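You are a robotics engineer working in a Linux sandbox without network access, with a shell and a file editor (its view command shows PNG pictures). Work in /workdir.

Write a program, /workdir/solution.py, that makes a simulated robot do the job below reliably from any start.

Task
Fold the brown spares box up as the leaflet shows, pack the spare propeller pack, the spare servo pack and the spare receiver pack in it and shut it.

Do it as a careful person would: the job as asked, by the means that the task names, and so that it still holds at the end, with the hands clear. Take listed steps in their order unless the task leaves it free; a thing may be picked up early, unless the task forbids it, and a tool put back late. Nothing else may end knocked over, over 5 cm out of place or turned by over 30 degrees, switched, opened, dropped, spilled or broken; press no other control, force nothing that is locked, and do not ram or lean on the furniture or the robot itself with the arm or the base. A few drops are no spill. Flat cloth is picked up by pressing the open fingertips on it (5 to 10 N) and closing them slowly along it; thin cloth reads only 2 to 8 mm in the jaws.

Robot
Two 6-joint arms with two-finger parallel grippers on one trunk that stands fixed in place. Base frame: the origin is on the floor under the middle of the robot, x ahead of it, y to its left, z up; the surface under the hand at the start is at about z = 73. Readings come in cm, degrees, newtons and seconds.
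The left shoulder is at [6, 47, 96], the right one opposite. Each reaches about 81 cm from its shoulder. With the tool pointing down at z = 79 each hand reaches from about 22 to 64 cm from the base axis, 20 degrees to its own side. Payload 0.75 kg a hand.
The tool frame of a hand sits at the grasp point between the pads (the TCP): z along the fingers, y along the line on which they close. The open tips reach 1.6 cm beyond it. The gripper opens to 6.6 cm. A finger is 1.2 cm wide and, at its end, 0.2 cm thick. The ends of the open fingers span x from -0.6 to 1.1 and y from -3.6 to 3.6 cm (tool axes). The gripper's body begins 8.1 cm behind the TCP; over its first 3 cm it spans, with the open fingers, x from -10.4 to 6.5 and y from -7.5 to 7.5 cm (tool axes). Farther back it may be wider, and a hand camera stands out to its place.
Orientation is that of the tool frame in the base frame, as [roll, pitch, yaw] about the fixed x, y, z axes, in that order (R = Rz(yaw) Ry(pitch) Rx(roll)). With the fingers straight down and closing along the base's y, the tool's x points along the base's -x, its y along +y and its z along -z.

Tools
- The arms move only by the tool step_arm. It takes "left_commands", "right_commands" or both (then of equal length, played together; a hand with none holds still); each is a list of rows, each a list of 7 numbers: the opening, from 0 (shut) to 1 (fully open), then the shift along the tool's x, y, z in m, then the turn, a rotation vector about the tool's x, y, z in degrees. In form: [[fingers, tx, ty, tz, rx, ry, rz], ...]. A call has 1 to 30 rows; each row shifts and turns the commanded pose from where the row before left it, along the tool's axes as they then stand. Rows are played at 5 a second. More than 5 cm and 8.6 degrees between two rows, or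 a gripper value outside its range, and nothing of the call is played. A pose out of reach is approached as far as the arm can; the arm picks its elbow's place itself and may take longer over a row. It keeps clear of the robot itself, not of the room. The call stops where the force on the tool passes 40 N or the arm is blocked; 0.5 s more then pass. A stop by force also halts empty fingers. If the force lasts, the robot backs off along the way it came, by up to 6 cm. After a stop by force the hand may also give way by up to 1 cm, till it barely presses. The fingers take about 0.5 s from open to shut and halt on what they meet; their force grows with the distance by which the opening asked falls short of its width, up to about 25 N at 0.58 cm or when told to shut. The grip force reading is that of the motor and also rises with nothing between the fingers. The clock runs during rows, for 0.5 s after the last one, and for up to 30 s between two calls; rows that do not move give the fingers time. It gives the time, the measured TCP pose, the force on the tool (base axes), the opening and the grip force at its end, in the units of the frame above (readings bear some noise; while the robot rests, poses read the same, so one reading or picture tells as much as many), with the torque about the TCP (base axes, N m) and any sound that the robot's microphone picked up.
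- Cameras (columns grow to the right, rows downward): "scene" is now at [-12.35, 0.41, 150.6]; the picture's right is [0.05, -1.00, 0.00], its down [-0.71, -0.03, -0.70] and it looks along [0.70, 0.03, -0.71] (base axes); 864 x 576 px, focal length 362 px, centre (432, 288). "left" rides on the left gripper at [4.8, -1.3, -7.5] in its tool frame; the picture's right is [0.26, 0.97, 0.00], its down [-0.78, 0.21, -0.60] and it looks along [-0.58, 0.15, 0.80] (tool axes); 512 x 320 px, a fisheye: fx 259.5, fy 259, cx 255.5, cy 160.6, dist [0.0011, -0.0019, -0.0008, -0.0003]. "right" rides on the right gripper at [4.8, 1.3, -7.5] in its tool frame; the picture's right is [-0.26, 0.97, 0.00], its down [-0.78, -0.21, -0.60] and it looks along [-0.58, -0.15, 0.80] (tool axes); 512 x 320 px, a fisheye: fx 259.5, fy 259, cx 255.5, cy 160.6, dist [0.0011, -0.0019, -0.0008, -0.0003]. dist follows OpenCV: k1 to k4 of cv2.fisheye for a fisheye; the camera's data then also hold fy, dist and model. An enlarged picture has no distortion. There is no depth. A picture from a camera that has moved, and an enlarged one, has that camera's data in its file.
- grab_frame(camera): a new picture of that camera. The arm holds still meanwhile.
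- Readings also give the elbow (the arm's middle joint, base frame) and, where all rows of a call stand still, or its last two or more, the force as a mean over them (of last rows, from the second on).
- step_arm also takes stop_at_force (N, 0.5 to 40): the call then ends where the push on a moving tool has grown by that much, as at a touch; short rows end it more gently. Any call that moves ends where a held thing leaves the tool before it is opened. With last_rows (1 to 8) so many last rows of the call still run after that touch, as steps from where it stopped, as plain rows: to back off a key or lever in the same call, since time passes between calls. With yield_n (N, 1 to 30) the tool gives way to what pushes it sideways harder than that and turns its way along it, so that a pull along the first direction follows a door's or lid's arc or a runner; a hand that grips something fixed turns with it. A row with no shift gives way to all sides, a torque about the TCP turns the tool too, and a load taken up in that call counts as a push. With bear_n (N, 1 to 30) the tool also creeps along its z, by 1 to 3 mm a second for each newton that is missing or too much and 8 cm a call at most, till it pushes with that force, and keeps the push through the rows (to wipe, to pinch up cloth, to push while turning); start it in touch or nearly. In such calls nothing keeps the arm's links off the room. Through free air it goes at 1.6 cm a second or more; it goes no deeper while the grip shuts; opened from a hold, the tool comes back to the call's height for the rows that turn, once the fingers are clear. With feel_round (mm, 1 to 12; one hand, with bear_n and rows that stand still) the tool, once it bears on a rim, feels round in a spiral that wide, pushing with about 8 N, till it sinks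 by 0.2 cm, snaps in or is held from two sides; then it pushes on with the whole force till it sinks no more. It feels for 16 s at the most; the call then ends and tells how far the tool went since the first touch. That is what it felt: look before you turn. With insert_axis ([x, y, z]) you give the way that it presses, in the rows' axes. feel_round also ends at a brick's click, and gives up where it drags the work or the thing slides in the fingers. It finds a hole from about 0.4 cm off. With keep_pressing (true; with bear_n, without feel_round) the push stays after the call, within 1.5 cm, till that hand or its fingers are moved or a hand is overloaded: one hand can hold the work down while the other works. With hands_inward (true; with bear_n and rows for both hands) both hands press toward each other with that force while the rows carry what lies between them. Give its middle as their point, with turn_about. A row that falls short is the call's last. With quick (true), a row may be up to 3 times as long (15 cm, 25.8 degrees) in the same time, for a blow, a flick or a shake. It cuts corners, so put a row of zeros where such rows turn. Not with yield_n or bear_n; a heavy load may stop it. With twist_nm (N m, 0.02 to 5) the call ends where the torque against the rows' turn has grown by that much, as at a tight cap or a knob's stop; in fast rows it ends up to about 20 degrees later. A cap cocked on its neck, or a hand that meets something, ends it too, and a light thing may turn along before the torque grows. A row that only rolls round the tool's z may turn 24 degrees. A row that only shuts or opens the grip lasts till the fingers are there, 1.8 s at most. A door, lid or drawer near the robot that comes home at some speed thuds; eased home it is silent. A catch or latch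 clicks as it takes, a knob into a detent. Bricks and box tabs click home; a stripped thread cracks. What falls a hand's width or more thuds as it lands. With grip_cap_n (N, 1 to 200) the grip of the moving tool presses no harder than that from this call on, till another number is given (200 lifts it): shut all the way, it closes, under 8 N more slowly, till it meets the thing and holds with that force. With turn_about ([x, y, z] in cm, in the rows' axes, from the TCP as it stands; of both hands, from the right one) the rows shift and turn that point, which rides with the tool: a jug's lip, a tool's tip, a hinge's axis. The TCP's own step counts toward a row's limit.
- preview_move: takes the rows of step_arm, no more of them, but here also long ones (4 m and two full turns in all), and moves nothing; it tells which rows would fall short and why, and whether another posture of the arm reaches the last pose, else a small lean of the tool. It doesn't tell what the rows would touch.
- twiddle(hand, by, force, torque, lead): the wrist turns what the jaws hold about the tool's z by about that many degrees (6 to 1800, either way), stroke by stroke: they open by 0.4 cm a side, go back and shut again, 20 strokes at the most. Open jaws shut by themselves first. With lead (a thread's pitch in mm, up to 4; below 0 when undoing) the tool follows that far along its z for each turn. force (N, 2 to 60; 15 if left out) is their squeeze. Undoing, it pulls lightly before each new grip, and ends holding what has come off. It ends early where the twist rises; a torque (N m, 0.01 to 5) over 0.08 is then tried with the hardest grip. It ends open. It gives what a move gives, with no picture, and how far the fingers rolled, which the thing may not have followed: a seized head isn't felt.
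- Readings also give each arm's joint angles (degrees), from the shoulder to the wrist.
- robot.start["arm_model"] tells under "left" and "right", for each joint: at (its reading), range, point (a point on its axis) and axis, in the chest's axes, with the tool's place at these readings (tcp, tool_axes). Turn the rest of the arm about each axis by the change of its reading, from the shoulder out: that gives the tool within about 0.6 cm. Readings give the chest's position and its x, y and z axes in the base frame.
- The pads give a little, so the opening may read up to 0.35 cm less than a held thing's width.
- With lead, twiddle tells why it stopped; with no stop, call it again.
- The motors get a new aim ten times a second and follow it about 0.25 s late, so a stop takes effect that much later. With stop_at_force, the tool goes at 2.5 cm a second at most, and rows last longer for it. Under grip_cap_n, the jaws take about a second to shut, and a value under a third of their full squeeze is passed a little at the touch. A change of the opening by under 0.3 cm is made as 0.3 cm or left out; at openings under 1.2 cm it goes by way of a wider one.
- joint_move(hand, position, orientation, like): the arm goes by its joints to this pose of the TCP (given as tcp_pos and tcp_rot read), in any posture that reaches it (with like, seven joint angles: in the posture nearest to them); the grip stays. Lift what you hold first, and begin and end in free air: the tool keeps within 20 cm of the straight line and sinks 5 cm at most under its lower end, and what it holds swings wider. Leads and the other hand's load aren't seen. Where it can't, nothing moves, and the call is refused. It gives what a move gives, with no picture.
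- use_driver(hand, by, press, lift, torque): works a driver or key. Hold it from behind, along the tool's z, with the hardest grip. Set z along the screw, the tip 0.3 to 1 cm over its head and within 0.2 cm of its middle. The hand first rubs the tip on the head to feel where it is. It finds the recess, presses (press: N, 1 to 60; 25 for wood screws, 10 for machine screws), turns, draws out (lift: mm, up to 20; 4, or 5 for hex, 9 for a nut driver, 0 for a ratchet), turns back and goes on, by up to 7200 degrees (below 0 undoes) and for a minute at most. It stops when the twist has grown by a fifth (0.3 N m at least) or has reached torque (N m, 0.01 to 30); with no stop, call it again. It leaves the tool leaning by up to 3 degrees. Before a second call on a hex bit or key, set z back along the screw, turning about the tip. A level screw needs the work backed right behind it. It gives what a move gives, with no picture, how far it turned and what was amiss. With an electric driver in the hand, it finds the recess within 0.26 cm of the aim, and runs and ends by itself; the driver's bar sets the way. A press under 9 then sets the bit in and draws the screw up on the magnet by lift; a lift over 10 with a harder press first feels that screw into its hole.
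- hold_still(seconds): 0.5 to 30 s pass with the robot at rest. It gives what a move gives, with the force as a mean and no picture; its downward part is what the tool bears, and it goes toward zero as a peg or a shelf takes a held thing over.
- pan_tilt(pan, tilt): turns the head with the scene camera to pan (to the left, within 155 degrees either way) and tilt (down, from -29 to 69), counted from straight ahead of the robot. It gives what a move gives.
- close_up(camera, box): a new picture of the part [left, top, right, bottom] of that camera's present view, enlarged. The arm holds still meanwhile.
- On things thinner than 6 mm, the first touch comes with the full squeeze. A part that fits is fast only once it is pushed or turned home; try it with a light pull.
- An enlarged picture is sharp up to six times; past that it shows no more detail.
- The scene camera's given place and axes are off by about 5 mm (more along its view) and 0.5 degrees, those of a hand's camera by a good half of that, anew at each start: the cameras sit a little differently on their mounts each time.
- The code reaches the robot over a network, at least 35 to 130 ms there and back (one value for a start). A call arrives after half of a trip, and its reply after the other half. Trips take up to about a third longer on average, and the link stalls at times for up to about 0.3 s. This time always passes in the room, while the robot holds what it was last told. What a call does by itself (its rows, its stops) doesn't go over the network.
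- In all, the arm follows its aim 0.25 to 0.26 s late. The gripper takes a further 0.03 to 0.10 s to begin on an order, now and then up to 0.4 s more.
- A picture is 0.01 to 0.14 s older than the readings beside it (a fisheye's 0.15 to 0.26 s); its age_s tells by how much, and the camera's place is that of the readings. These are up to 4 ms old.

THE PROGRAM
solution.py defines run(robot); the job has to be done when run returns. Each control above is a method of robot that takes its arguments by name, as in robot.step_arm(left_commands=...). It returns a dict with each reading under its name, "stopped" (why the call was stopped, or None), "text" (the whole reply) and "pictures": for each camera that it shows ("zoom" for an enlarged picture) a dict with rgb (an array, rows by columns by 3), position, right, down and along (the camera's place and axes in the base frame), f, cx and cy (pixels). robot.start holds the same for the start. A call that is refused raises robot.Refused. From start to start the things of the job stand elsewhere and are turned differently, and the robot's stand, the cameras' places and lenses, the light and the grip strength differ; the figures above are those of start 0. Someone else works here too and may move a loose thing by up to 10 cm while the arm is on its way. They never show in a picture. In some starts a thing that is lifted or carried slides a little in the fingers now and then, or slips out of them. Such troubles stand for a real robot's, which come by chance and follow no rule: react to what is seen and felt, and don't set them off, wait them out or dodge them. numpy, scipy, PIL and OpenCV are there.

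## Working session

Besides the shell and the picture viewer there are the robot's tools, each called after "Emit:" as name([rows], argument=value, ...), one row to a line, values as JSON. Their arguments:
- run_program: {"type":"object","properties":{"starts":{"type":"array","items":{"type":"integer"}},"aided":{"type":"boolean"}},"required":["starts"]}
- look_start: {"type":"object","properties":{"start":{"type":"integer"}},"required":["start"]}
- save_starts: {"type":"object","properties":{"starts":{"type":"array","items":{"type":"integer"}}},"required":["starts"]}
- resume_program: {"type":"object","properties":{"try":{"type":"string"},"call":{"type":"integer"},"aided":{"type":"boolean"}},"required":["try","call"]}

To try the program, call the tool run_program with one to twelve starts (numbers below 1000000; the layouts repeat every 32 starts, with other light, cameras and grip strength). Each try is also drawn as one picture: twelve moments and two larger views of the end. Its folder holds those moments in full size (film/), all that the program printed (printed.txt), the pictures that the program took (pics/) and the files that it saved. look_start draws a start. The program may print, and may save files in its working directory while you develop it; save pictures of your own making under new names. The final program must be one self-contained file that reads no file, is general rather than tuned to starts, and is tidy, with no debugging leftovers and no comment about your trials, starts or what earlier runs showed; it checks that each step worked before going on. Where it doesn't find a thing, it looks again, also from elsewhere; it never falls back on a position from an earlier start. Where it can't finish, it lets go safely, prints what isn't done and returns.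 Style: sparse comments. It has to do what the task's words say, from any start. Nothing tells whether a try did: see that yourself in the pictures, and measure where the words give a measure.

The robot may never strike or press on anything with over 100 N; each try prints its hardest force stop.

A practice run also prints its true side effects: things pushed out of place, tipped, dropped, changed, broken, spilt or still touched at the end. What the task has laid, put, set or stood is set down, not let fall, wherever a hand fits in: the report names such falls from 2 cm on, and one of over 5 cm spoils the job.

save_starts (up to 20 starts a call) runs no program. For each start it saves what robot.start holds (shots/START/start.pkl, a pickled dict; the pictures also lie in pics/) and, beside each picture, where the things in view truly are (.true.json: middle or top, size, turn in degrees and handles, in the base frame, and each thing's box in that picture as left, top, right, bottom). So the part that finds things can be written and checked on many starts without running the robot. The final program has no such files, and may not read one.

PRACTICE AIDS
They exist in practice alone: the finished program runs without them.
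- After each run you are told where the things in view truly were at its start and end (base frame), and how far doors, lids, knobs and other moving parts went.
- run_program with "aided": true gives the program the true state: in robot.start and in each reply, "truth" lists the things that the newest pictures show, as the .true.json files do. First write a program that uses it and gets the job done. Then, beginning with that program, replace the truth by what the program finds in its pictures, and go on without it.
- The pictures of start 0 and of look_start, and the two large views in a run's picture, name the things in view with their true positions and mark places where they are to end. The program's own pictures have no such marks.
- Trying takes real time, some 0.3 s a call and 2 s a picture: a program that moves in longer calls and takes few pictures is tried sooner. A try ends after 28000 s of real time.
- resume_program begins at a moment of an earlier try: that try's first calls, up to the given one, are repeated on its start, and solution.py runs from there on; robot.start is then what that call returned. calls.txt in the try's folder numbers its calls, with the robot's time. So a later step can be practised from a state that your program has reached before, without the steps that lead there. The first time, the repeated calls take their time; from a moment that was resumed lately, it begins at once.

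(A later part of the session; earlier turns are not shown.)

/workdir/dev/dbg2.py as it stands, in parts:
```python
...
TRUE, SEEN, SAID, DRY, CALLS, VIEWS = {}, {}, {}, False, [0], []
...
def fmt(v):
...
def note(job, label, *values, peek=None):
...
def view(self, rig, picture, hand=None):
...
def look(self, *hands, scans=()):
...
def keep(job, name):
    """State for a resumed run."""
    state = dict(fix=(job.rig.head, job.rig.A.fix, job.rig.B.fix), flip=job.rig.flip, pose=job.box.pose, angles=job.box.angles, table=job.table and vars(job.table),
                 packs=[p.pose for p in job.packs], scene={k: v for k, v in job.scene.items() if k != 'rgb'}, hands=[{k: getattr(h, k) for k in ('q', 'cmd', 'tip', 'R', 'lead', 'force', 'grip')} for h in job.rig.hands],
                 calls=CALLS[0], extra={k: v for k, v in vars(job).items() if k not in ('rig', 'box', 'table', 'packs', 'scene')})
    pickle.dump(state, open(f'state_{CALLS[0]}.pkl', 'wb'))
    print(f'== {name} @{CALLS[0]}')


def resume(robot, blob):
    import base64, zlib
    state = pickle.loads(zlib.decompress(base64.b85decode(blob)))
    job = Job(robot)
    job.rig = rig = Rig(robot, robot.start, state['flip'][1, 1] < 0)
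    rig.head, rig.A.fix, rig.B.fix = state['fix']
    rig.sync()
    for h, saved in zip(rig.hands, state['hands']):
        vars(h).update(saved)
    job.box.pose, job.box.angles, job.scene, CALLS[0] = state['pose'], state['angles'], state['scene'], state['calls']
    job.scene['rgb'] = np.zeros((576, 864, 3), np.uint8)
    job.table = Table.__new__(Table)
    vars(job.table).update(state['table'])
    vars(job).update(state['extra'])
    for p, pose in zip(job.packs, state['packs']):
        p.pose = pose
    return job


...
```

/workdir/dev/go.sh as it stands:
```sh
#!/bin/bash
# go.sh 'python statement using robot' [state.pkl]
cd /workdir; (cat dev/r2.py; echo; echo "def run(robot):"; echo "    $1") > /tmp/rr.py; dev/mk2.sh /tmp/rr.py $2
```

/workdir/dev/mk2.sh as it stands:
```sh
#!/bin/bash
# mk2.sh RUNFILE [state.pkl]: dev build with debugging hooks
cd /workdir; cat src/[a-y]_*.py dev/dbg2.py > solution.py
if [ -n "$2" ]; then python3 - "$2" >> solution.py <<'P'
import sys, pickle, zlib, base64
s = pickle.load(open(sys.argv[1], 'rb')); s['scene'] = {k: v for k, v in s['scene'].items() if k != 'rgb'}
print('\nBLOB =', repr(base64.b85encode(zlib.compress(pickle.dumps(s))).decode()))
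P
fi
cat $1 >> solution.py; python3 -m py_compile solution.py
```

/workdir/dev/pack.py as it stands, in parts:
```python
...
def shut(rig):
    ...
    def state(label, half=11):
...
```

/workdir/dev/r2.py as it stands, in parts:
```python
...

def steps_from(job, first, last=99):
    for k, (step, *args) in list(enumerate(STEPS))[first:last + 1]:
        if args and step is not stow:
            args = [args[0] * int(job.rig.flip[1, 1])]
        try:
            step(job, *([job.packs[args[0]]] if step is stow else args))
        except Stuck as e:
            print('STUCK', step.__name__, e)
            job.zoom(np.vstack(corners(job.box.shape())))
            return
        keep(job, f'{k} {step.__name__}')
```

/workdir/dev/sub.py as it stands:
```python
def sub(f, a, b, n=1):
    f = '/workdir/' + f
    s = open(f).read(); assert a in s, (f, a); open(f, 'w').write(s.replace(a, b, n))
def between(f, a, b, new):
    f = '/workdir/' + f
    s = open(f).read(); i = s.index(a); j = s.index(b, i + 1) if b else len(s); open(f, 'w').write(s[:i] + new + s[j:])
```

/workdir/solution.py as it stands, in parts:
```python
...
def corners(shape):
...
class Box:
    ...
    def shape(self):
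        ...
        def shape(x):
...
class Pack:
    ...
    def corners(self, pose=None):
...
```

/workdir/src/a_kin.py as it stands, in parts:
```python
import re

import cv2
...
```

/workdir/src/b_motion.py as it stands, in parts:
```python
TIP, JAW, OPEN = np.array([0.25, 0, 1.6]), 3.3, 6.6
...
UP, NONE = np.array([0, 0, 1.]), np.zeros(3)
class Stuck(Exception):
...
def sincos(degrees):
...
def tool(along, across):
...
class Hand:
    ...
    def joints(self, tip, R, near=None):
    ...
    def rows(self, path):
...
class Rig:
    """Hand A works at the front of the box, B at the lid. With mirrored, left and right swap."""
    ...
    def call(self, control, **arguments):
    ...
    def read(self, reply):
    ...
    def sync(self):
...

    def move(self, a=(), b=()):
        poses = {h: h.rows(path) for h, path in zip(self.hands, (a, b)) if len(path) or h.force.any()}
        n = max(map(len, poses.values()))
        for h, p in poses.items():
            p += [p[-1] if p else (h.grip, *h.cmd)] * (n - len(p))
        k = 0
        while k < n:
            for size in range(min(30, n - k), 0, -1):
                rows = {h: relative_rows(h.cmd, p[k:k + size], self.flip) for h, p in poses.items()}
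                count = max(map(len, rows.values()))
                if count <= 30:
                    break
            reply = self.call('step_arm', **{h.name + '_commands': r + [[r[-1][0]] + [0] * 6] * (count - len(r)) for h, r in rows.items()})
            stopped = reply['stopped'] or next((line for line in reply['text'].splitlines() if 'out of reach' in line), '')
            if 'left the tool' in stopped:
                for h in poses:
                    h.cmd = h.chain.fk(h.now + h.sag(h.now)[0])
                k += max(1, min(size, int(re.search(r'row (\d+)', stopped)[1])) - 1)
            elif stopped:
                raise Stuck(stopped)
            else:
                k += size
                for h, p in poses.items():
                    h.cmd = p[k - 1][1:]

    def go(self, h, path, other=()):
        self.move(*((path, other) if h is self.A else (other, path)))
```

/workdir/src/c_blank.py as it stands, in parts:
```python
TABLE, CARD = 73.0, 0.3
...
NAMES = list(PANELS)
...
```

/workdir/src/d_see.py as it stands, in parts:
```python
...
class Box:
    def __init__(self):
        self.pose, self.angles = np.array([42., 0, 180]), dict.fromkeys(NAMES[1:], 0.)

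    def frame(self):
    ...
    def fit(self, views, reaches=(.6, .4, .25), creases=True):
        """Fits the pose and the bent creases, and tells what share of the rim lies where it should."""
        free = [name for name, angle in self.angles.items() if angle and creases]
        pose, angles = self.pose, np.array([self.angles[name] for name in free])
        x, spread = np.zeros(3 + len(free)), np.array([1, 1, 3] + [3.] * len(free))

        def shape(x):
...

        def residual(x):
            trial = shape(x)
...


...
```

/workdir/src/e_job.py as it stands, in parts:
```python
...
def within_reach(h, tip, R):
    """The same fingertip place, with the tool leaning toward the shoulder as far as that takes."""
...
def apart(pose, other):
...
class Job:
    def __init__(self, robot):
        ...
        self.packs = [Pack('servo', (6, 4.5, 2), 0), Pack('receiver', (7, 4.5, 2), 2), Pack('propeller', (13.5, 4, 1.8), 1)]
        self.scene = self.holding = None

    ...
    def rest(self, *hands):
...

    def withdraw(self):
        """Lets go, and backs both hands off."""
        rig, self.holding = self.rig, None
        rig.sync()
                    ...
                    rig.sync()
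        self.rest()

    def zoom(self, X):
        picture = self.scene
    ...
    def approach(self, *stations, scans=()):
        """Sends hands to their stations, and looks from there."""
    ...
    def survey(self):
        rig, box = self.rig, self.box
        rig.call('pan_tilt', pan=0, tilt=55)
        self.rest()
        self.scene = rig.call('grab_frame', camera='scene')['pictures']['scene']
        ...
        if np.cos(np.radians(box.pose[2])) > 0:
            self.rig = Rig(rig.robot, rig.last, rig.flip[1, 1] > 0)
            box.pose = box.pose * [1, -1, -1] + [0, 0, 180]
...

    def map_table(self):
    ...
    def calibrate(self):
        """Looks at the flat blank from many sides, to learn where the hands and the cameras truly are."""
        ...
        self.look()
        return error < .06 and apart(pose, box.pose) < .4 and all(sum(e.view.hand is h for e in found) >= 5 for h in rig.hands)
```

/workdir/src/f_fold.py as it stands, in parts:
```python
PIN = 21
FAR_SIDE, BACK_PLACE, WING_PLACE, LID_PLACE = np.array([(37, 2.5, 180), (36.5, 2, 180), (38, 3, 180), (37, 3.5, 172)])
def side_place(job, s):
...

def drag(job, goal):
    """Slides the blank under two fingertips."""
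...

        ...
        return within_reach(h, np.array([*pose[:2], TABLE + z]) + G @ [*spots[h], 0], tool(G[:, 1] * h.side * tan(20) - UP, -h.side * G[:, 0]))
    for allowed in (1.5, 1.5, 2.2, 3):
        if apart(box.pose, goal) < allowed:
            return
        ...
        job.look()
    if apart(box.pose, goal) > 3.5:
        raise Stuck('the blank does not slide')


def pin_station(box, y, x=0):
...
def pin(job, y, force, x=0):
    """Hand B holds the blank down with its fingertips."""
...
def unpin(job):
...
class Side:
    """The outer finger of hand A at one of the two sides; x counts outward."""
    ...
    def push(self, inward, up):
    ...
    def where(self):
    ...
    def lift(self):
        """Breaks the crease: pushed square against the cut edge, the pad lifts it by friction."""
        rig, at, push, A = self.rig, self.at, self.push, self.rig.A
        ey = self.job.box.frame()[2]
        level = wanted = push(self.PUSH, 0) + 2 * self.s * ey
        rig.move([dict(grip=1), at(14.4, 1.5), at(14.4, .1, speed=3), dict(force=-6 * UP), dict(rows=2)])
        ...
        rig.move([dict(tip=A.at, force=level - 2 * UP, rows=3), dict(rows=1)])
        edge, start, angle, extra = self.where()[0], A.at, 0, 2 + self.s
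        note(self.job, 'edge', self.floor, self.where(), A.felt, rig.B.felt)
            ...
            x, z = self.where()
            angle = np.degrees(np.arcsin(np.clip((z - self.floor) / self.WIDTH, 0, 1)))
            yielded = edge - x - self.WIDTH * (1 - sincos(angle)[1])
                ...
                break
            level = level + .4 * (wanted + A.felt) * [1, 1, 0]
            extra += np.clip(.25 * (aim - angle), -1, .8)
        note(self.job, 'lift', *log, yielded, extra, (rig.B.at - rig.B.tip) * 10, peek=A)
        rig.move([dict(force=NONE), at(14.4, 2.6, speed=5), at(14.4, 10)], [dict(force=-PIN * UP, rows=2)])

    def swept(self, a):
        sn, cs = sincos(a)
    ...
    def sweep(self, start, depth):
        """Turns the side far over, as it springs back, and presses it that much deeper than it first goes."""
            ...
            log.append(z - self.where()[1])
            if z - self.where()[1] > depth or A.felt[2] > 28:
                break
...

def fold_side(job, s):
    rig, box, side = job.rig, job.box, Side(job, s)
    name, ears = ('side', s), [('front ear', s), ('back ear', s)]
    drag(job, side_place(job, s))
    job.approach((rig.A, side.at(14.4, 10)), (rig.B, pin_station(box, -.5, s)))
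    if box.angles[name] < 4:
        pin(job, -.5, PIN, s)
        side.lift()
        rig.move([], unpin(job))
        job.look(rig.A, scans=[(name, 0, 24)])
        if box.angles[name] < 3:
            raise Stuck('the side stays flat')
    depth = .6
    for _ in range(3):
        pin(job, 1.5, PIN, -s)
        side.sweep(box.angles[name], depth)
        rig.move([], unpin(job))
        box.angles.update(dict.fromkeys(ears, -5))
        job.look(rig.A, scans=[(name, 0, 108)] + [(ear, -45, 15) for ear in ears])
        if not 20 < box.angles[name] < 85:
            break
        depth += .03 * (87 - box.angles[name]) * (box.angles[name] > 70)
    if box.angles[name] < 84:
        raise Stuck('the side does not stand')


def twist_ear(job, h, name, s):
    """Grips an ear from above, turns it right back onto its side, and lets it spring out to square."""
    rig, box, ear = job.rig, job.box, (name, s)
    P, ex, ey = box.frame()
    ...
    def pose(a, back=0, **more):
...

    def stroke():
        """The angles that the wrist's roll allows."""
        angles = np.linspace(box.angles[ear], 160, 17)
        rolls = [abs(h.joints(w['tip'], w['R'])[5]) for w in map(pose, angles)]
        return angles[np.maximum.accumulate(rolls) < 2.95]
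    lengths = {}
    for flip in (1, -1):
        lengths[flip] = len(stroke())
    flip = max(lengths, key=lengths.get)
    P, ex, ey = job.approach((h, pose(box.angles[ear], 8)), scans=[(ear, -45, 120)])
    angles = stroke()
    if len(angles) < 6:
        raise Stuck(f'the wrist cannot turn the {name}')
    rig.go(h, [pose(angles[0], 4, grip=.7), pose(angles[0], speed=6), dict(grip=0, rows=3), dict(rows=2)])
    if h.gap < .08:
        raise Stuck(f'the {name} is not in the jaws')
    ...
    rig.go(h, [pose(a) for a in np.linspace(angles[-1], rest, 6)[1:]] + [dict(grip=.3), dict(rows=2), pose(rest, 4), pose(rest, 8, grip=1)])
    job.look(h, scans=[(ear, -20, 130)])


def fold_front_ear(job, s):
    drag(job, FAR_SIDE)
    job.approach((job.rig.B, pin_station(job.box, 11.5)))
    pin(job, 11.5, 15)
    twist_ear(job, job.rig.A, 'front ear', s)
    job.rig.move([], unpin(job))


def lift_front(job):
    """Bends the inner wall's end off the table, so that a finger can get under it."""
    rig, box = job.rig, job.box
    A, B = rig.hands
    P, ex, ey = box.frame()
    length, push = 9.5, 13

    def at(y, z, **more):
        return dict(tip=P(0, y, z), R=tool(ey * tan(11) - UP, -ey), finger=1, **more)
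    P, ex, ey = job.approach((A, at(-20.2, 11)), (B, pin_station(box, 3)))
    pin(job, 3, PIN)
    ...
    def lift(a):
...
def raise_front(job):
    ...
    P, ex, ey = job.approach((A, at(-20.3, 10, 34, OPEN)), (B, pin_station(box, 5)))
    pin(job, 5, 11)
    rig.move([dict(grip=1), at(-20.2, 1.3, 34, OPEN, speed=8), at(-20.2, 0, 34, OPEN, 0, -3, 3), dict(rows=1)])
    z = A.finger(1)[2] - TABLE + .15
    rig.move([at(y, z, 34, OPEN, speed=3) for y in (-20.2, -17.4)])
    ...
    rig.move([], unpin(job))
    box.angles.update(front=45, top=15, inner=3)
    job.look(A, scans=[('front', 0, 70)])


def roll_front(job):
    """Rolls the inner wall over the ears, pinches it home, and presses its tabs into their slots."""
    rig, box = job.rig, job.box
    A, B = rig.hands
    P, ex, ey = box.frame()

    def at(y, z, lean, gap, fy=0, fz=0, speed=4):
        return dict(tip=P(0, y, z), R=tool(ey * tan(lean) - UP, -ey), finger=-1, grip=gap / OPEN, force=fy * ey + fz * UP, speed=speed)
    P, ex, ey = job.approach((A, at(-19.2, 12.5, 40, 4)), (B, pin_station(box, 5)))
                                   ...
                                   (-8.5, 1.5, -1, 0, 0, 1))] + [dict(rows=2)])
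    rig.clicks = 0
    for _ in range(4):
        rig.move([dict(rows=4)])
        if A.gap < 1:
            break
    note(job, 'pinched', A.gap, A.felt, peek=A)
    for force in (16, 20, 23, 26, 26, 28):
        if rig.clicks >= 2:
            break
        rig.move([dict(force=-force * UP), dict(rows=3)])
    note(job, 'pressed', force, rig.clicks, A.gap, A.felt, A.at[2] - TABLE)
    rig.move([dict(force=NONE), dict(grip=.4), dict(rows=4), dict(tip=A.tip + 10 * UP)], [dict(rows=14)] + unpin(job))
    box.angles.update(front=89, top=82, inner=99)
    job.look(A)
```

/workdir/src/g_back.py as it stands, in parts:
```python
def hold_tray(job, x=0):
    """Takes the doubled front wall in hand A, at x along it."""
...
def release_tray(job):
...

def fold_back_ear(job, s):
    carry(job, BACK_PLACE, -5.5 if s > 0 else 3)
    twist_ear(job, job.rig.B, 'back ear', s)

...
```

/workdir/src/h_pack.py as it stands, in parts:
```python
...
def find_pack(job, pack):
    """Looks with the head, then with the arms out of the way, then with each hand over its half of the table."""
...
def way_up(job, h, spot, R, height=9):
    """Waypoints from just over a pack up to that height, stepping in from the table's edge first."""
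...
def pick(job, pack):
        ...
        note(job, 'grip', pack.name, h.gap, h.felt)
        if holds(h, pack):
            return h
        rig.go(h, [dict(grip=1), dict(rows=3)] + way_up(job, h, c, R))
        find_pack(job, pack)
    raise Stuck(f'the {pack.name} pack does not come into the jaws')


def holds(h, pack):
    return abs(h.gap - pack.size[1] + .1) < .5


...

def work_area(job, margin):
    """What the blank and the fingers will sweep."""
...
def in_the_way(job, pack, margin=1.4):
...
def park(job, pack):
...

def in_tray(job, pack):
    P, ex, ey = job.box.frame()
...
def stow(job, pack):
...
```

```bash
cd /workdir && ls runs/072_start1 runs/071_start1 && cat runs/072_start1/printed.txt | tail -20; tail -25 solution.py | cut -c1-200; cat runs/071_start17/printed.txt | cut -c1-220
```

```text
runs/071_start1:
calls.txt
film
film.png
looks.pkl
pics
printed.txt
solution.py
state_157.pkl
state_213.pkl
state_238.pkl
state_255.pkl
state_270.pkl
state_288.pkl
state_312.pkl
state_334.pkl
state_351.pkl
state_83.pkl

runs/072_start1:
calls.txt
film
film.png
looks.pkl
pics
printed.txt
solution.py
10 [-2.2 2.3 11] [-0.3 9 4.8] 89.6 76.8 102.1
14 [-0.3 0.2 15] [-0.3 9 4.8] 89.5 78.8 100.2
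18 [-1.1 1.6 18] [-0.3 9 4.8] 89.5 80.5 98.5
  >>320  heard: click, click
22 [1.7 -2.1 25] [-0.3 9 4.8] 89.6 80.5 98.5
 324 look 37.7,3.6,182 e[0.1 0.1 -0.2] q0.79 rs=90(-2) ls=91 rfe=90(-5) lfe=90(+2) fw=90 top=80(-7) iw=98 rbe=-30(-2) lbe=-35(+40)
    for k, (step, *args) in list(enumerate(STEPS))[first:last + 1]:
        if args and step is not stow:
            args = [args[0] * int(job.rig.flip[1, 1])]
        try:
            step(job, *([job.packs[args[0]]] if step is stow else args))
        except Stuck as e:
            print('STUCK', step.__name__, e)
            job.zoom(np.vstack(corners(job.box.shape())))
            return
        keep(job, f'{k} {step.__name__}')
def run(robot):
    job = resume(robot, BLOB)
    rig, box = job.rig, job.box
    A, B = rig.hands
    P, ex, ey = box.frame()
    def at(y, z, **more):
        return dict(tip=P(0, y, z), R=tool(-UP, -ey), **more)
    rig.move([at(-8.7, 8, grip=0), at(-8.7, 5.2, speed=3), dict(force=-5 * UP), dict(rows=1)])
    for f in (10, 14, 18, 22, 25):
        rig.move([dict(force=-f * UP), dict(rows=3)])
        rig.call('grab_frame', camera='left')
        t = true_angles(job); print(f, fmt(A.felt), fmt(A.at - P(0, 0)), t['front'], t['top'], t['inner'])
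        if rig.clicks: break
    rig.move([dict(force=NONE), at(-8.7, 10)])
    job.look(A)
 7 look 36.0,-2.3,187 e[1.1 -0.6 -0.9] q0.81 
 66 look 34.6,-1.8,188 e[-0.3 -0.1 -0.1] q0.82 
 76 grip servo 0.00 [-0 0.5 1.1] 
 86 grip servo 4.29 [-0 0.7 3.3] 
 88 set 4.29 [-0.8 0 8] [-0.1 0 -0] 
== parked @91
 98 drag [1.2 0.3 1.1] [-10 1.2 16] [3.3 -4.6 1.4] [-6 -7 12] 
 100 look 42.4,2.1,183 e[-0.2 -0 0.7] q0.94 
 107 drag [-2.5 -1.5 1.2] [-9 -0.4 16] [2.3 -2 1.7] [-3.4 -6 9] 
 109 look 43.3,2.5,181 e[-0.1 0 0.5] q0.94 
 119 edge 0.10 [13.1 0.1] [-16 -2.5 6] [12 1.4 20] 
 126 lift 4:[15.3,-2.6] 7:[15.6,1] 11:[15.9,3.5] 16:[15.8,4.5] 20:[15.6,4.2] 26:[14.7,3.6] -0.03 3.01 [0.1 -0 -0] rs=26
 130 look 43.5,2.7,181 e[-0.2 -0.1 0.3] q0.96 rs=7(+2)
 135   30 [12.8 1.1] [-16 6 -3.6] [0.4 -0 -0.5] 
 136   60 [12.2 2.2] [-17 7 0.4] [0.9 -0.2 -0.4] 
 137   105 [7.7 3.5] [-8 2.7 5] [1.2 -0.4 -0.3] 
 138   133 [6.3 2.4] [-8 1.6 8] [1.2 -0.4 -0.3] 
 150 pressed 6.24 2.36 [5.7 1.5] 10 [0.5 0.6 0.8] [-1.7 -3.8 17] rs=155 rfe=-58 rbe=-58
 154 look 43.8,2.9,181 e[-0.2 -0 -0.1] q0.76 rs=89 rfe=-30 rbe=-30(-2)
== 0 fold_side @154
 161 drag [-2.1 0.4 1.6] [8 -1.2 8] [-0.5 -0.3 1.9] [8 0.5 10] 
 163 look 38.0,2.6,180 e[-0.3 -0.1 -0.1] q0.79 
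 173 edge 0.10 [13.3 0.1] [8 5 3.6] [-10 2.1 19] 
 178 lift 5:[21.4,-5.2] 11:[18,-3.5] 18:[18.6,-5.2] 22:[16.5,-3.5] 0.02 -0.39 [-0 0.9 -0.2] ls=22
 182 look 37.9,2.9,181 e[-0.3 -0.1 0.1] q0.82 ls=6
 187   30 [13 1.5] [17 -0.4 -4.7] [-1 0.4 -0] 
 188   60 [10.2 3] [12 -2.1 -1.2] [-1 0.4 -0] 
 189   105 [6.9 2.7] [12 -5 -1.9] [-1 0.5 -0] 
 190   133 [6.5 2.5] [12 -6 1.9] [-1 0.5 -0] 
 203 pressed 6.44 2.46 [5.7 1.5] 11 [0.4 0.6 1] [10 -4.8 12] ls=159 lfe=-71 lbe=-71
 207 look 37.8,3.1,182 e[-0.2 -0.1 0.8] q0.84 ls=91 lfe=-34 lbe=-34(+28)
== 1 fold_side @207
 212 look 37.8,3.1,182 e[-0.2 -0.1 0.7] q0.80 lbe=-34(+32)
 214 drag [2.6 0.6 1.8] [2.3 3.6 11] [0.6 0.6 1.9] [8 3.2 9] 
 216 look 37.1,2.6,180 e[-0.2 -0 0.5] q0.73 
 224 look 37.2,2.8,180 e[-0.3 -0 0.5] q0.71 rfe=-30
 227 ear 0.18 [0 1.8 1] [-29 136] rfe=136
 231 look 37.2,2.7,181 e[-0.2 -0.1 0.6] q0.83 rfe=70
== 2 fold_front_ear @232
 235 look 37.3,2.7,180 e[-0.1 -0.1 0.4] q0.66 
 240 look 37.4,2.9,181 e[-0.2 -0 0.6] q0.84 lfe=-34
 244 ear 0.18 [-5 6 2.5] [-34 160] lfe=159
 248 look 37.3,2.9,181 e[-0.2 0 -0.1] q0.81 lfe=92
== 3 fold_front_ear @249
 254 look 37.3,2.9,181 e[-0.3 -0.1 0.8] q0.71 
 260 front lift 0.01 -19.23 3.91 [-0.3 11 0.9] top=35 iw=15
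 264 look 37.5,3.2,181 e[-0.2 -0 -0.2] q0.83 top=13
== 4 lift_front @264
 275 scoop 0.28 0.18 [2.7 -4.2 -0.2] rs=85 fw=19 top=26 iw=9
 278 raised 0.18 [-3.4 8 -0.6] rfe=89 fw=86 top=11 iw=-1 bw=4
 282 look 37.6,3.4,181 e[-0.2 -0.1 -0.1] q0.76 rs=87(-2) rfe=83(-10) fw=44(-3) iw=3(+4) lbe=-34(+36)
== 5 raise_front @282
 287 look 37.5,3.4,181 e[-0.3 -0.1 -0.1] q0.71 rfe=83 lbe=-34(+40)
 294 pinched 0.82 [-0.4 4 3.8] rs=90 rfe=90 fw=90 top=69 iw=111
 300 pressed 28 0 0.84 [0.1 3.3 29] 1.42 
 303 look 37.8,3.5,180 e[-0.2 -0 0.2] q0.83 rs=90(-2) rfe=90(-5) fw=90(-2) top=76 iw=103(-4)
== 6 roll_front @303
 306 look 37.8,3.5,180 e[-0.2 -0 0.2] q0.84 top=76(-3)
 309 look 36.4,1.8,180 e[-0.3 -0.1 0.7] q0.78 
 311 look 36.4,1.8,180 e[-0.2 -0.1 0.7] q0.81 top=76(-6)
 314 look 36.4,1.8,180 e[-0.2 -0.1 0.7] q0.83 top=76(-10)
 318 look 36.4,1.7,180 e[-0.2 -0.1 0.6] q0.64 top=77(-15) rbe=-30
 321 ear 0.18 [-2.8 -6 2.2] [-31 136] rbe=135
 325 look 36.4,1.6,180 e[-0.2 -0.1 -0.1] q0.82 rbe=69(+2)
== 7 fold_back_ear @325
 327 look 36.3,1.6,180 e[-0.3 -0.1 -0.1] q0.83 top=77(-19)
 330 look 36.3,1.6,180 e[-0.3 -0.1 -0] q0.82 iw=102
 334 look 36.4,1.6,180 e[-0.2 -0.1 -0.2] q0.84 lbe=-34
 338 ear 0.18 [-9 -10 2.1] [-35 160] lbe=158
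 342 look 36.3,1.6,180 e[-0.3 -0.1 -0] q0.76 fw=90(-5) top=78(-23) lbe=91
== 8 fold_back_ear @342
 344 look 36.3,1.6,180 e[-0.3 -0.1 -0.1] q0.81 fw=90 iw=101(+2)
 350 look 36.9,3.4,172 e[-0.3 -0.1 0.4] q0.76 
  >>358  heard: click, click
 360 lid 0.18 [0.6 -0.6 -6] lid=47 flap=-5
 362 up 0.19 [-9 -16 -8] lid=95 flap=-26
 376 look 37.0,3.4,172 e[-0.3 0 0.3] q0.59 rbe=72 bw=-1 lid=44(-40) flap=-8(+8)
STUCK fold_back_wall the box was lost from sight
```

```bash
cd /workdir && cat > /tmp/e1.py <<'EOF'
exec(open('/workdir/dev/sub.py').read())
f = 'src/f_fold.py'
sub(f, '''the pad lifts it by friction."""''', '''the pad lifts it by friction. Tells how far it rose."""''')
sub(f, "level = wanted = push(self.PUSH, 0) + 2 * self.s * ey", "level = wanted = push(self.PUSH, 0) + (.5 if self.s > 0 else -3) * ey")
sub(f, "edge, start, angle, extra = self.where()[0], A.at, 0, 2 + self.s", "edge, start, angle, extra = self.where()[0], A.at, 0, 2 + self.s")
between(f, "            angle = np.degrees(np.arcsin(np.clip((z - self.floor)", "            level = level + .4", '''            risen = np.degrees(np.arcsin(np.clip((z - self.floor) / self.WIDTH, 0, 1)))
            log.append(f'{risen:.0f}:' + fmt([-A.felt @ push(1, 0), -A.felt @ ey]).replace(' ', ','))
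            if edge - x > self.WIDTH * (1 - sincos(risen)[1]) + 1.8:
                break
            angle = risen
            if angle > 18:
                break
''')
sub(f, "*log, yielded, extra,", "*log, edge - x, extra,")
sub(f, "at(14.4, 10)], [dict(force=-PIN * UP, rows=2)])\n", "at(14.4, 10)], [dict(force=-PIN * UP, rows=2)])\n        return angle\n")
sub(f, "A.felt[2] > 28:", "A.felt[2] > 28:")
between(f, "def fold_side(job, s):", "def twist_ear", '''def fold_side(job, s):
    rig, box, side = job.rig, job.box, Side(job, s)
    name, ears = ('side', s), [('front ear', s), ('back ear', s)]
    if box.angles[name] > 84:
        return
    drag(job, side_place(job, s))
    job.approach((rig.A, side.at(14.4, 10)), (rig.B, pin_station(box, -.5, s)))
    if box.angles[name] < 12:
        pin(job, -.5, PIN, s)
        risen = side.lift()
        rig.move([], unpin(job))
        job.look(rig.A, scans=[(name, 0, 24)])
        if risen < 16.5 and box.angles[name] < 5:
            raise Stuck('the side stays flat')
    depth = .55
    for _ in range(3):
        pin(job, 1.5, PIN, -s)
        side.sweep(box.angles[name], depth)
        rig.move([], unpin(job))
        box.angles.update(dict.fromkeys(ears, -25))
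        job.look(rig.A, scans=[(name, 0, 108)] + [(ear, -45, 15) for ear in ears])
        if not 20 < box.angles[name] < 84:
            break
        depth += .03 * (87 - box.angles[name]) * (box.angles[name] > 70)
    if box.angles[name] < 84:
        raise Stuck('the side does not stand')


''')
between(f, "    def stroke():", "    rig.go(h, [pose(angles[0], 4", '''    def stroke():
        """The angles that the wrist's roll allows, from near the ear's own on."""
        angles = np.linspace(box.angles[ear], 160, 21)
        free = np.array([abs(h.joints(w['tip'], w['R'])[5]) < 2.95 for w in map(pose, angles)])
        first = free.argmax()
        return angles[first:][np.minimum.accumulate(free[first:])] if free.any() and angles[first] < angles[0] + 20 else angles[:1]
    strokes = {}
    for flip in (1, -1):
        strokes[flip] = stroke()
    flip = max(strokes, key=lambda flip: 2 * strokes[flip][-1] - strokes[flip][0])
    P, ex, ey = job.approach((h, pose(strokes[flip][0], 8)), scans=[(ear, -45, 120)])
    angles = stroke()
    if len(angles) < 6:
        raise Stuck(f'the wrist cannot turn the {name}')
''')
between(f, "    job.look(h, scans=[(ear, -20, 130)])", "def lift_front", '''    job.look(h, scans=[(ear, -20, 130)])


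def fold_ear(job, h, name, s):
    for _ in range(3):
        if job.box.angles[name, s] > 83:
            return
        twist_ear(job, h, name, s)
    if job.box.angles[name, s] < 80:
        raise Stuck(f'the {name} springs back')


def fold_front_ear(job, s):
    drag(job, FAR_SIDE)
    job.approach((job.rig.B, pin_station(job.box, 11.5)))
    pin(job, 11.5, 15)
    fold_ear(job, job.rig.A, 'front ear', s)
    job.rig.move([], unpin(job))


''')
sub(f, '''    box.angles.update(front=45, top=15, inner=3)
    job.look(A, scans=[('front', 0, 70)])
''', '''    box.angles.update(front=45, top=15, inner=3)
    job.look(A, scans=[('front', 0, 70)])


def fold_front_wall(job):
    if job.box.angles['front'] < 35:
        drag(job, FAR_SIDE)
        lift_front(job)
        raise_front(job)
    if job.box.angles['front'] < 35:
        raise Stuck('the front wall stays down')
''')
sub(f, '''pinches it home, and presses its tabs into their slots."""''', '''and pinches it home."""''')
between(f, "    rig.clicks = 0\n", "", '''    for _ in range(4):
        rig.move([dict(rows=4)])
        if A.gap < 1:
            break
    note(job, 'pinched', A.gap, A.felt, peek=A)
    doubled = .6 < A.gap < 1.15
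    rig.move([dict(force=NONE), dict(grip=.4), dict(rows=4), dict(tip=A.tip + 10 * UP)], [dict(rows=14)] + unpin(job))
    if not doubled:
        raise Stuck('the inner wall does not go in')
    box.angles.update({(name, s): 90 for name in ('side', 'front ear') for s in (1, -1)}, front=90, top=80, inner=99)
    box.locked = {'front', 'top', 'inner', *((name, s) for name in ('side', 'front ear') for s in (1, -1))}
    job.look(A)
''')
sub(f, "    pin(job, 5, 11)\n    rig.move([at(-19.2, 12.5, 40, 4),", "    pin(job, 5, 11)\n    rig.clicks = 0\n    rig.move([at(-19.2, 12.5, 40, 4),")
f = 'src/g_back.py'
sub(f, "def fold_back_ear(job, s):", '''def latch_front(job):
    """Presses on the front wall's top till both tabs have clicked into their slots."""
    rig, A = job.rig, job.rig.A

    def at(x, z, **more):
        return dict(tip=P(x, -8.7, z), R=tool(-UP, ex), **more)
    for x in (0, 3, -3):
        if rig.clicks >= 2:
            return
        if x:
            hold_tray(job, x)
            rig.move([dict(rows=10)])
            release_tray(job)
        P, ex, _ = job.box.frame()
        P, ex, _ = job.approach((A, at(x, 12)))
        rig.move([at(x, 6.5, grip=0), at(x, 5.2, speed=3), dict(force=-5 * UP), dict(rows=1)])
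        for force in (12, 17, 21, 24, 27):
            if rig.clicks < 2 and A.at[2] > TABLE + 4.2:
                rig.move([dict(force=-force * UP), dict(rows=3)])
                note(job, 'latch', force, A.felt, A.at - P(0, 0)) if rig.clicks or force == 27 else None
        rig.move([dict(force=NONE), at(x, 11, grip=.5)])
    if rig.clicks < 2:
        raise Stuck('the tabs do not click')


def fold_back_ear(job, s):''')
sub(f, "    twist_ear(job, job.rig.B, 'back ear', s)", "    fold_ear(job, job.rig.B, 'back ear', s)")
f = 'src/d_see.py'
sub(f, "self.pose, self.angles = np.array([42., 0, 180]), dict.fromkeys(NAMES[1:], 0.)", "self.pose, self.angles = np.array([42., 0, 180]), dict.fromkeys(NAMES[1:], 0.)\n        self.locked, self.found = set(), []")
sub(f, "if angle and creases]", "if angle and creases and name not in self.locked]")
f = 'dev/dbg2.py'
sub(f, "calls=CALLS[0], extra=", "calls=CALLS[0], locked=job.box.locked, clicks=job.rig.clicks, extra=")
sub(f, "    vars(job).update(state['extra'])", "    vars(job).update(state['extra'])\n    job.box.locked, rig.clicks = state.get('locked', set()), state.get('clicks', 0)")
EOF
python3 /tmp/e1.py; sed -n '/^def twist_ear/,/^def fold_ear/p' src/f_fold.py
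```

```text
def twist_ear(job, h, name, s):
    """Grips an ear from above, turns it right back onto its side, and lets it spring out to square."""
    rig, box, ear = job.rig, job.box, (name, s)
    P, ex, ey = box.frame()
    end, reach = (-1, 4.5) if name == 'front ear' else (1, 4.2)

    def pose(a, back=0, **more):
        up = spin(-s * ey, 91) @ ex * s
        flap = spin(end * s * up, a) @ ey * end
        return dict(tip=P(8.65 * s, 8.82 * end, .15) + up * (2.7 + back) + flap * reach, R=tool(-up, np.cross(up, flap) * flip), **more)

    def stroke():
        """The angles that the wrist's roll allows, from near the ear's own on."""
        angles = np.linspace(box.angles[ear], 160, 21)
        free = np.array([abs(h.joints(w['tip'], w['R'])[5]) < 2.95 for w in map(pose, angles)])
        first = free.argmax()
        return angles[first:][np.minimum.accumulate(free[first:])] if free.any() and angles[first] < angles[0] + 20 else angles[:1]
    strokes = {}
    for flip in (1, -1):
        strokes[flip] = stroke()
    flip = max(strokes, key=lambda flip: 2 * strokes[flip][-1] - strokes[flip][0])
    P, ex, ey = job.approach((h, pose(strokes[flip][0], 8)), scans=[(ear, -45, 120)])
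    angles = stroke()
    if len(angles) < 6:
        raise Stuck(f'the wrist cannot turn the {name}')
    rig.go(h, [pose(angles[0], 4, grip=.7), pose(angles[0], speed=6), dict(grip=0, rows=3), dict(rows=2)])
    if h.gap < .08:
        raise Stuck(f'the {name} is not in the jaws')
    rig.go(h, [pose(a) for a in angles[1:]] + [dict(rows=1)])
    note(job, 'ear', h.gap, h.felt, angles[[0, -1]], peek=h)
    rig.call('hold_still', seconds=3)
    rest = box.angles[ear] = angles[0] + (angles[-1] - angles[0]) / 2 if angles[-1] < 120 else angles[-1] - 70
    rig.go(h, [pose(a) for a in np.linspace(angles[-1], rest, 6)[1:]] + [dict(grip=.3), dict(rows=2), pose(rest, 4), pose(rest, 8, grip=1)])
    job.look(h, scans=[(ear, -20, 130)])


def fold_ear(job, h, name, s):
```

```bash
cd /workdir && cat > /tmp/e2.py <<'EOF'
exec(open('/workdir/dev/sub.py').read())
f = 'src/f_fold.py'
sub(f, "def drag(job, goal):", "def drag(job, goal, slack=1.5):")
sub(f, "for allowed in (1.5, 1.5, 2.2, 3):\n        if apart(box.pose, goal) < allowed:", "for more in (0, 0, .7, 1.5):\n        if apart(box.pose, goal) < slack + more:")
sub(f, "if apart(box.pose, goal) > 3.5:", "if apart(box.pose, goal) > slack + 2:")
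sub(f, "        drag(job, FAR_SIDE)\n        lift_front(job)", "        drag(job, FAR_SIDE, 3)\n        lift_front(job)")
f = 'src/b_motion.py'
sub(f, "def move(self, a=(), b=()):", "def move(self, a=(), b=(), **options):")
sub(f, "for h, r in rows.items()})", "for h, r in rows.items()}, **options)")
sub(f, "def go(self, h, path, other=()):\n        self.move(*((path, other) if h is self.A else (other, path)))", "def go(self, h, path, **options):\n        self.move(*((path, ()) if h is self.A else ((), path)), **options)")
f = 'src/e_job.py'
sub(f, "self.scene = self.holding = None", "self.scene = self.holding = self.laden = None")
between(f, '''        """Lets go, and backs''', "        self.rest()\n\n    def zoom", '''        """Sets down what is carried, lets go, and backs both hands off."""
        rig = self.rig
        rig.sync()
        if self.laden:
            self.nudge(self.laden, (TABLE + .6 - self.laden.tip[2]) * UP, stop_at_force=8)
        self.holding = self.laden = None
        rig.move(*[[dict(grip=min(1, h.gap / OPEN + .3)), dict(rows=4)] for h in rig.hands])
        for h in rig.hands:
            for way in (-5 * h.R[:, 2], 7 * UP):
                if h.tip[2] < TABLE + 24:
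                    self.nudge(h, way)
''')
sub(f, "    def withdraw(self):", '''    def nudge(self, h, way, **options):
        try:
            self.rig.go(h, [dict(within_reach(h, h.tip + way, h.R), speed=6)], **options)
        except Stuck:
            self.rig.sync()

    def withdraw(self):''')
sub(f, '''        rig, box = self.rig, self.box
        rig.call('pan_tilt', pan=0, tilt=55)
''', '''        """Finds the blank. One that lies the other way round is worked as in a mirror."""
        rig = self.rig = Rig(self.rig.robot, self.rig.last)
        box = self.box
        rig.call('pan_tilt', pan=0, tilt=55)
''')
sub(f, "self.rig = Rig(rig.robot, rig.last, rig.flip[1, 1] > 0)", "self.rig = Rig(rig.robot, rig.last, mirrored=True)")
between(f, "        return error < .06 and", "", '''        if error > .06 or apart(pose, box.pose) > .4 or any(sum(e.view.hand is h for e in found) < 5 for h in rig.hands):
            raise Stuck('the pictures do not agree')
''')
f = 'src/h_pack.py'
sub(f, "        if holds(h, pack):\n            return h", "        if holds(h, pack):\n            job.laden = h\n            return h")
between(f, "    if holds(h, pack):\n        rig.go(h, down", "def work_area", '''    if holds(h, pack):
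        rig.go(h, down + [dict(tip=spot + .6 * UP, R=R, force=-2 * UP, speed=3), dict(rows=1)])
    note(job, 'set', h.gap, h.felt, h.at - h.tip)
    job.laden = None
    if not holds(h, pack):
        raise Stuck(f'the {pack.name} pack has slipped')
    rig.go(h, [dict(grip=min(1, (pack.size[1] + 1.2) / OPEN), rows=2), dict(rows=3), dict(force=NONE)] + way_up(job, h, spot, R, max(11, height)))


''')
sub(f, "def in_tray(job, pack):", '''def make_room(job):
    for pack in job.packs:
        find_pack(job, pack)
    job.map_table()
    for pack in job.packs:
        if in_the_way(job, pack):
            park(job, pack)


def in_tray(job, pack):''')
open('/workdir/src/y_run.py', 'w').write('''

TRIES = 5
RANGES = {'side': (0, 108), 'front ear': (-45, 130), 'back ear': (-45, 130), 'front': (0, 93), 'top': (0, 99), 'inner': (0, 120),
          'back': (0, 90), 'lid': (0, 96), 'wing': (-9, 120), 'flap': (-9, 99)}


def get_bearings(job):
    job.survey()
    job.calibrate()


def both(text, step, name):
    """A step for the right part and then for the left one."""
    def part(side, sign):
        return text.format(side), lambda job: step(job, sign * int(job.rig.flip[1, 1])), [(name, 1), (name, -1)]
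    return [part('right', 1), part('left', -1)]


def steps(job):
    """In the leaflet's order: what is done, how, and the creases that it bends."""
    return [('find the box', get_bearings, None),
            ('make room for folding', make_room, []),
            *both('fold up the {} side', fold_side, 'side'),
            *both('fold in the {} front ear', fold_front_ear, 'front ear'),
            ('fold up the front wall', fold_front_wall, ['front', 'top']),
            ('fold the top and the inner wall over', roll_front, ['front', 'top', 'inner']),
            ('click the tabs home', latch_front, []),
            *both('fold in the {} back ear', fold_back_ear, 'back ear'),
            ('fold up the back wall', fold_back_wall, ['back', 'lid']),
            *both('fold in the {} wing', fold_wing, 'wing'),
            ('fold the flap', fold_flap, ['flap']),
            *((f'pack the {pack.name} pack', lambda job, pack=pack: stow(job, pack), []) for pack in job.packs),
            ('shut the lid', shut_lid, ['back', 'lid', 'flap'])]


def achieve(job, what, step, creases):
    """Tries a step till its checks pass, letting go and looking afresh in between."""
    for count in range(TRIES):
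        try:
            if count:
                job.withdraw()
            if count and creases is not None:
                job.look(scans=[(name, *RANGES[name if name in RANGES else name[0]]) for name in creases if name not in job.box.locked])
            step(job)
            return True
        except Stuck as trouble:
            print(f'{what}: {trouble}')
    return False
''')
open('/workdir/src/z_main.py', 'w').write('''

def run(robot):
    job = Job(robot)
    left = steps(job)
    while left and achieve(job, *left[0]):
        left.pop(0)
    if left:
        with contextlib.suppress(Stuck):
            job.withdraw()
        print('Not done:', '; '.join(what for what, *_ in left))
    else:
        print('The box is folded, packed and shut.')
''')
sub('src/a_kin.py', 'import re\n', 'import contextlib\nimport re\n')
open('/workdir/dev/r2.py', 'w').write('''

def steps_from(job, first, last=99):
    for k, (what, step, creases) in list(enumerate(steps(job)))[first:last + 1]:
        if not achieve(job, what, step, creases):
            print('GAVE UP', what)
            job.withdraw()
            job.zoom(np.vstack(corners(job.box.shape())))
            return
        keep(job, f'{k} {what}')

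''')
sub('dev/dbg2.py', "    vars(job).update(state['extra'])", "    vars(job).update(state['extra'], laden=None)")
EOF
python3 /tmp/e2.py
dev/go.sh 'steps_from(resume(robot, BLOB), 7)' runs/071_start1/state_288.pkl; sed -i 's/^TRIES = 5/TRIES = 2/' solution.py
python3 dev/dry2.py 37.5,3,180 'box.angles.update({("side",1):89,("side",-1):89,("front ear",1):-30,("front ear",-1):-33,("back ear",1):-30,("back ear",-1):-33});rig.jump(B,**pin_station(box,11.5));pin(job,11.5,15);twist_ear(job,A,"front ear",1);print(box.angles["front ear",1]);twist_ear(job,A,"front ear",-1);rig.move([],unpin(job));rig.clicks=0;latch_front(job);job.rest(B);box.pose=BACK_PLACE;fold_back_ear(job,1);print(box.angles["back ear",1]);fold_back_ear(job,-1)'
```

```text
rig.jump(B,**pin_station(box,11.5)) | 
pin(job,11.5,15) | m:low 2.3
twist_ear(job,A,"front ear",1) | j:lim 10.4 m:lim 10.4
90.0
twist_ear(job,A,"front ear",-1) | 
rig.move([],unpin(job)) | m:low 2.3
STUCK the tabs do not click
latch_front(job) | 
job.rest(B) | 
fold_back_ear(job,1) | m:hands 2.6 m:lim 14.4
90.0
fold_back_ear(job,-1) | m:hands 2.6 m:lim 10.3 j:hands 1.8
```

```bash
cd /workdir && python3 dev/dry2.py 36.5,2,180 'box.angles.update({("side",1):89,("side",-1):89,("front ear",1):90,("front ear",-1):90,("back ear",1):-30,("back ear",-1):-33,"front":90,"top":80,"inner":99});job.rest();fold_back_ear(job,1);print(B.tip,np.degrees(B.q));fold_back_ear(job,-1);print(B.tip,np.degrees(B.q))' -v
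```

```text
  j A 
  j A 
  j B 
job.rest() | 
  j A 
  m A lim 14.4
  j B 
  m B 
  m B hands 2.8
  m B hands 2.6
fold_back_ear(job,1) | m:hands 2.6 m:lim 14.4
[32.24 -6.82 83.78] [56.24 32.57 82.55  0.91 65.44 55.85]
  m A lim 14.4
  j A hands 1.8
  m A hands 2.6 card 4.2
  j B hands 4.8
  m B 
  m B hands 3.8 lim 10.3
  m B hands 3.8 lim 11.2
fold_back_ear(job,-1) | m:hands 2.6 m:lim 10.3 j:hands 1.8
[40.76 -6.82 83.78] [49.24 41.82 65.71 -0.8  71.81 49.48]
```

```bash
cd /workdir && python3 - <<'EOF'
exec(open('/workdir/dev/sub.py').read())
sub('src/g_back.py', "    fold_ear(job, job.rig.B, 'back ear', s)", "    fold_ear(job, job.rig.B, 'back ear', s)\n    job.rest(job.rig.B)")
EOF
dev/go.sh 'steps_from(resume(robot, BLOB), 7)' runs/071_start1/state_288.pkl; sed -i 's/^TRIES = 5/TRIES = 1/' solution.py
```

```text
(no output)
```

Emit:
resume_program(try="071_start1", call=288, aided=true)

```text
start 1: the program ran to its end; ended at 471 s after 24 calls; force stops 0; side effects: none; picture: runs/073_start1/film.png
truly, at the start (base frame, cm): brown spares box middle [43.8, 7.8, 73.1], turned -174.0 degrees; spare propeller pack middle [42.7, -34.8, 73.9], turned -165.0 degrees; brown spares box inside top [43.8, 7.6, 73.3], turned -174.0 degrees; spare servo pack middle [37.0, 32.9, 74.0], turned 39.0 degrees; spare receiver pack middle [47.3, 41.4, 74.0], turned 45.0 degrees; brown spares box inner wall middle [42.1, 24.6, 73.1], turned to 0.0 degrees (shut 90.0, open 0.0); brown spares box wall top middle [42.4, 22.0, 73.1], turned to -0.0 degrees (shut 90.0, open 0.0); brown spares box front wall middle [42.6, 19.3, 73.1], turned to -0.0 degrees (shut 90.0, open 0.0); brown spares box left front ear middle [53.6, 20.6, 73.1], turned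 to -0.0 degrees (shut 90.0, open 0.0); brown spares box right front ear middle [31.7, 18.4, 73.1], turned to -0.0 degrees (shut 90.0, open 0.0); brown spares box right back ear middle [34.0, -4.7, 73.1], turned to 0.0 degrees (shut 90.0, open 0.0); brown spares box left side middle [54.8, 8.9, 73.1], turned to 0.0 degrees (shut 90.0, open 0.0); brown spares box right side middle [32.8, 6.7, 73.1], turned to 0.0 degrees (shut 90.0, open 0.0); brown spares box right lid wing middle [36.1, -15.9, 73.1], turned to 0.0 degrees (shut 90.0, open 0.0); brown spares box back wall middle [44.9, -3.7, 73.1], turned to -0.0 degrees (shut 90.0, open 0.0); brown spares box lid middle [46.0, -14.6, 73.1], turned to 0.0 degrees (shut 90.0, open 0.0)
truly, at the end (base frame, cm): brown spares box middle [37.5, 3.5, 73.1], turned -178.0 degrees; spare propeller pack middle [50.1, -37.2, 73.9], turned -165.0 degrees; brown spares box inside top [37.5, 3.3, 73.3], turned -178.0 degrees; spare servo pack middle [37.0, 32.9, 74.0], turned 39.0 degrees; spare receiver pack middle [47.3, 41.4, 74.0], turned 45.0 degrees; brown spares box lid flap middle [38.7, -29.5, 73.2], turned to 0.3 degrees (shut 90.0, open 0.0); brown spares box right lid wing middle [28.3, -19.7, 73.2], turned to 0.4 degrees (shut 90.0, open 0.0); brown spares box wall top middle [37.0, 15.5, 77.2], turned to 50.3 degrees (shut 90.0, open 0.0); brown spares box inner wall middle [37.1, 13.5, 78.7], turned to 46.0 degrees (shut 90.0, open 0.0); brown spares box lid middle [38.3, -19.0, 73.1], turned to -0.0 degrees (shut 90.0, open 0.0); brown spares box right front ear middle [31.4, 12.3, 75.5], turned to 87.3 degrees (shut 90.0, open 0.0); brown spares box front wall middle [37.1, 14.2, 75.0], turned to 51.4 degrees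 (shut 90.0, open 0.0); brown spares box right back ear middle [27.9, -8.0, 75.5], turned to -29.5 degrees (shut 90.0, open 0.0); brown spares box left front ear middle [42.8, 12.6, 75.5], turned to 89.4 degrees (shut 90.0, open 0.0); brown spares box left lid wing middle [48.3, -18.9, 73.2], turned to 0.3 degrees (shut 90.0, open 0.0)
truly, parts that move: brown spares box inner wall turns from 90 (shut) to 0 (open) degrees: 0 at the start, 0 to 83.3 on the way, 46 at the end; brown spares box wall top turns from 90 (shut) to 0 (open) degrees: -0 at the start, -0 to 86.4 on the way, 50.3 at the end; brown spares box front wall turns from 90 (shut) to 0 (open) degrees: -0 at the start, -0 to 90.6 on the way, 51.4 at the end; brown spares box left front ear turns from 90 (shut) to 0 (open) degrees: -0 at the start, -70.8 to 159.9 on the way, 89.4 at the end; brown spares box right front ear turns from 90 (shut) to 0 (open) degrees: -0 at the start, -63.7 to 136 on the way, 87.3 at the end; brown spares box right back ear turns from 90 (shut) to 0 (open) degrees: 0 at the start, -63.6 to 0.1 on the way, -29.5 at the end; brown spares box left side turns from 90 (shut) to 0 (open) degrees: 0 at the start, 0 to 159 on the way, 90.7 at the end; brown spares box right side turns from 90 (shut) to 0 (open) degrees: 0 at the start, 0 to 156.6 on the way, 90 at the end
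 293 look 37.5,3.5,182 e[0.1 0.1 -0] q0.68 rs=86 ls=91 rfe=83(-6) lfe=92 fw=45(-2) top=9(+6) iw=8(-4) rbe=-30(-2) lbe=-35(+40)
 303 pinched 1.78 [-3 4.8 1.4] rs=90 rfe=90 fw=90 top=81 iw=83
fold the top and the inner wall over: the inner wall does not go in
GAVE UP fold the top and the inner wall over
```

```bash
cd /workdir && grep -A6 "== 5" runs/071_start1/printed.txt | cut -c1-200; tail -16 runs/073_start1/calls.txt | cut -c1-260; ls runs/073_start1/pics | tail -12; cat dev/last.sh dev/mont.py
```

```text
== 5 raise_front @288
 293 look 37.5,3.5,182 e[0.1 0.1 -0] q0.68 rfe=83(-6) lbe=-35(+40)
 303 pinched 1.65 [-3.5 6 1.4] rs=90 rfe=90 fw=90 top=76 iw=90
 309 pressed 28 0 0.84 [-1.2 3.7 29] 1.32 
 312 look 37.7,3.6,182 e[0.1 0.1 -0.2] q0.81 rs=90(-2) rfe=90(-5) fw=90 top=73(+4) iw=106(-7)
== 6 roll_front @312
 315 look 37.7,3.6,182 e[0.1 0.1 -0.2] q0.81 top=73
297 444.1 s step_arm
298 447.9 s step_arm
299 449.3 s step_arm
300 450.6 s step_arm
301 452.0 s step_arm
302 453.4 s step_arm
303 453.5 s grab_frame
304 459.1 s step_arm
305 460.6 s step_arm
306 462.2 s step_arm
307 464.0 s step_arm
308 465.6 s step_arm
309 467.3 s step_arm
310 469.2 s joint_move
311 471.3 s joint_move
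312 471.3 s close_up
331_left.json
331_left.png
334_zoom.json
334_zoom.png
335_left.json
335_left.png
336_right.json
336_right.png
347_left.json
347_left.png
356_zoom.json
356_zoom.png
#!/bin/bash
# montage of the pictures of the newest run: last.sh cols width [first] [count] [pattern]
d=${RUN:-$(ls -d runs/* | tail -1)}; echo $d
fs=$(ls $d/pics/*${5}.png | grep -v /000_ | tail -n +${3:-1} | head -${4:-99})
python3 dev/mont.py $1 $2 $fs
import sys
from PIL import Image
# usage: mont.py cols width files...
cols=int(sys.argv[1]); w=int(sys.argv[2]); fs=sys.argv[3:]
ims=[Image.open(f).convert('RGB') for f in fs]
ims=[i.resize((w,int(i.height*w/i.width)),Image.LANCZOS) for i in ims]
h=max(i.height for i in ims); rows=(len(ims)+cols-1)//cols
W=Image.new('RGB',(cols*w,rows*h))
from PIL import ImageDraw
d=ImageDraw.Draw(W)
for k,i in enumerate(ims):
    W.paste(i,((k%cols)*w,(k//cols)*h)); d.text(((k%cols)*w+3,(k//cols)*h+3),fs[k].split('/')[-1][:-4],fill=(255,255,0))
W.save('/tmp/m.png')
```

```bash
cd /workdir && python3 dev/mont.py 2 640 runs/073_start1/pics/347_left.png runs/073_start1/pics/356_zoom.png
```

```text
(no output)
```

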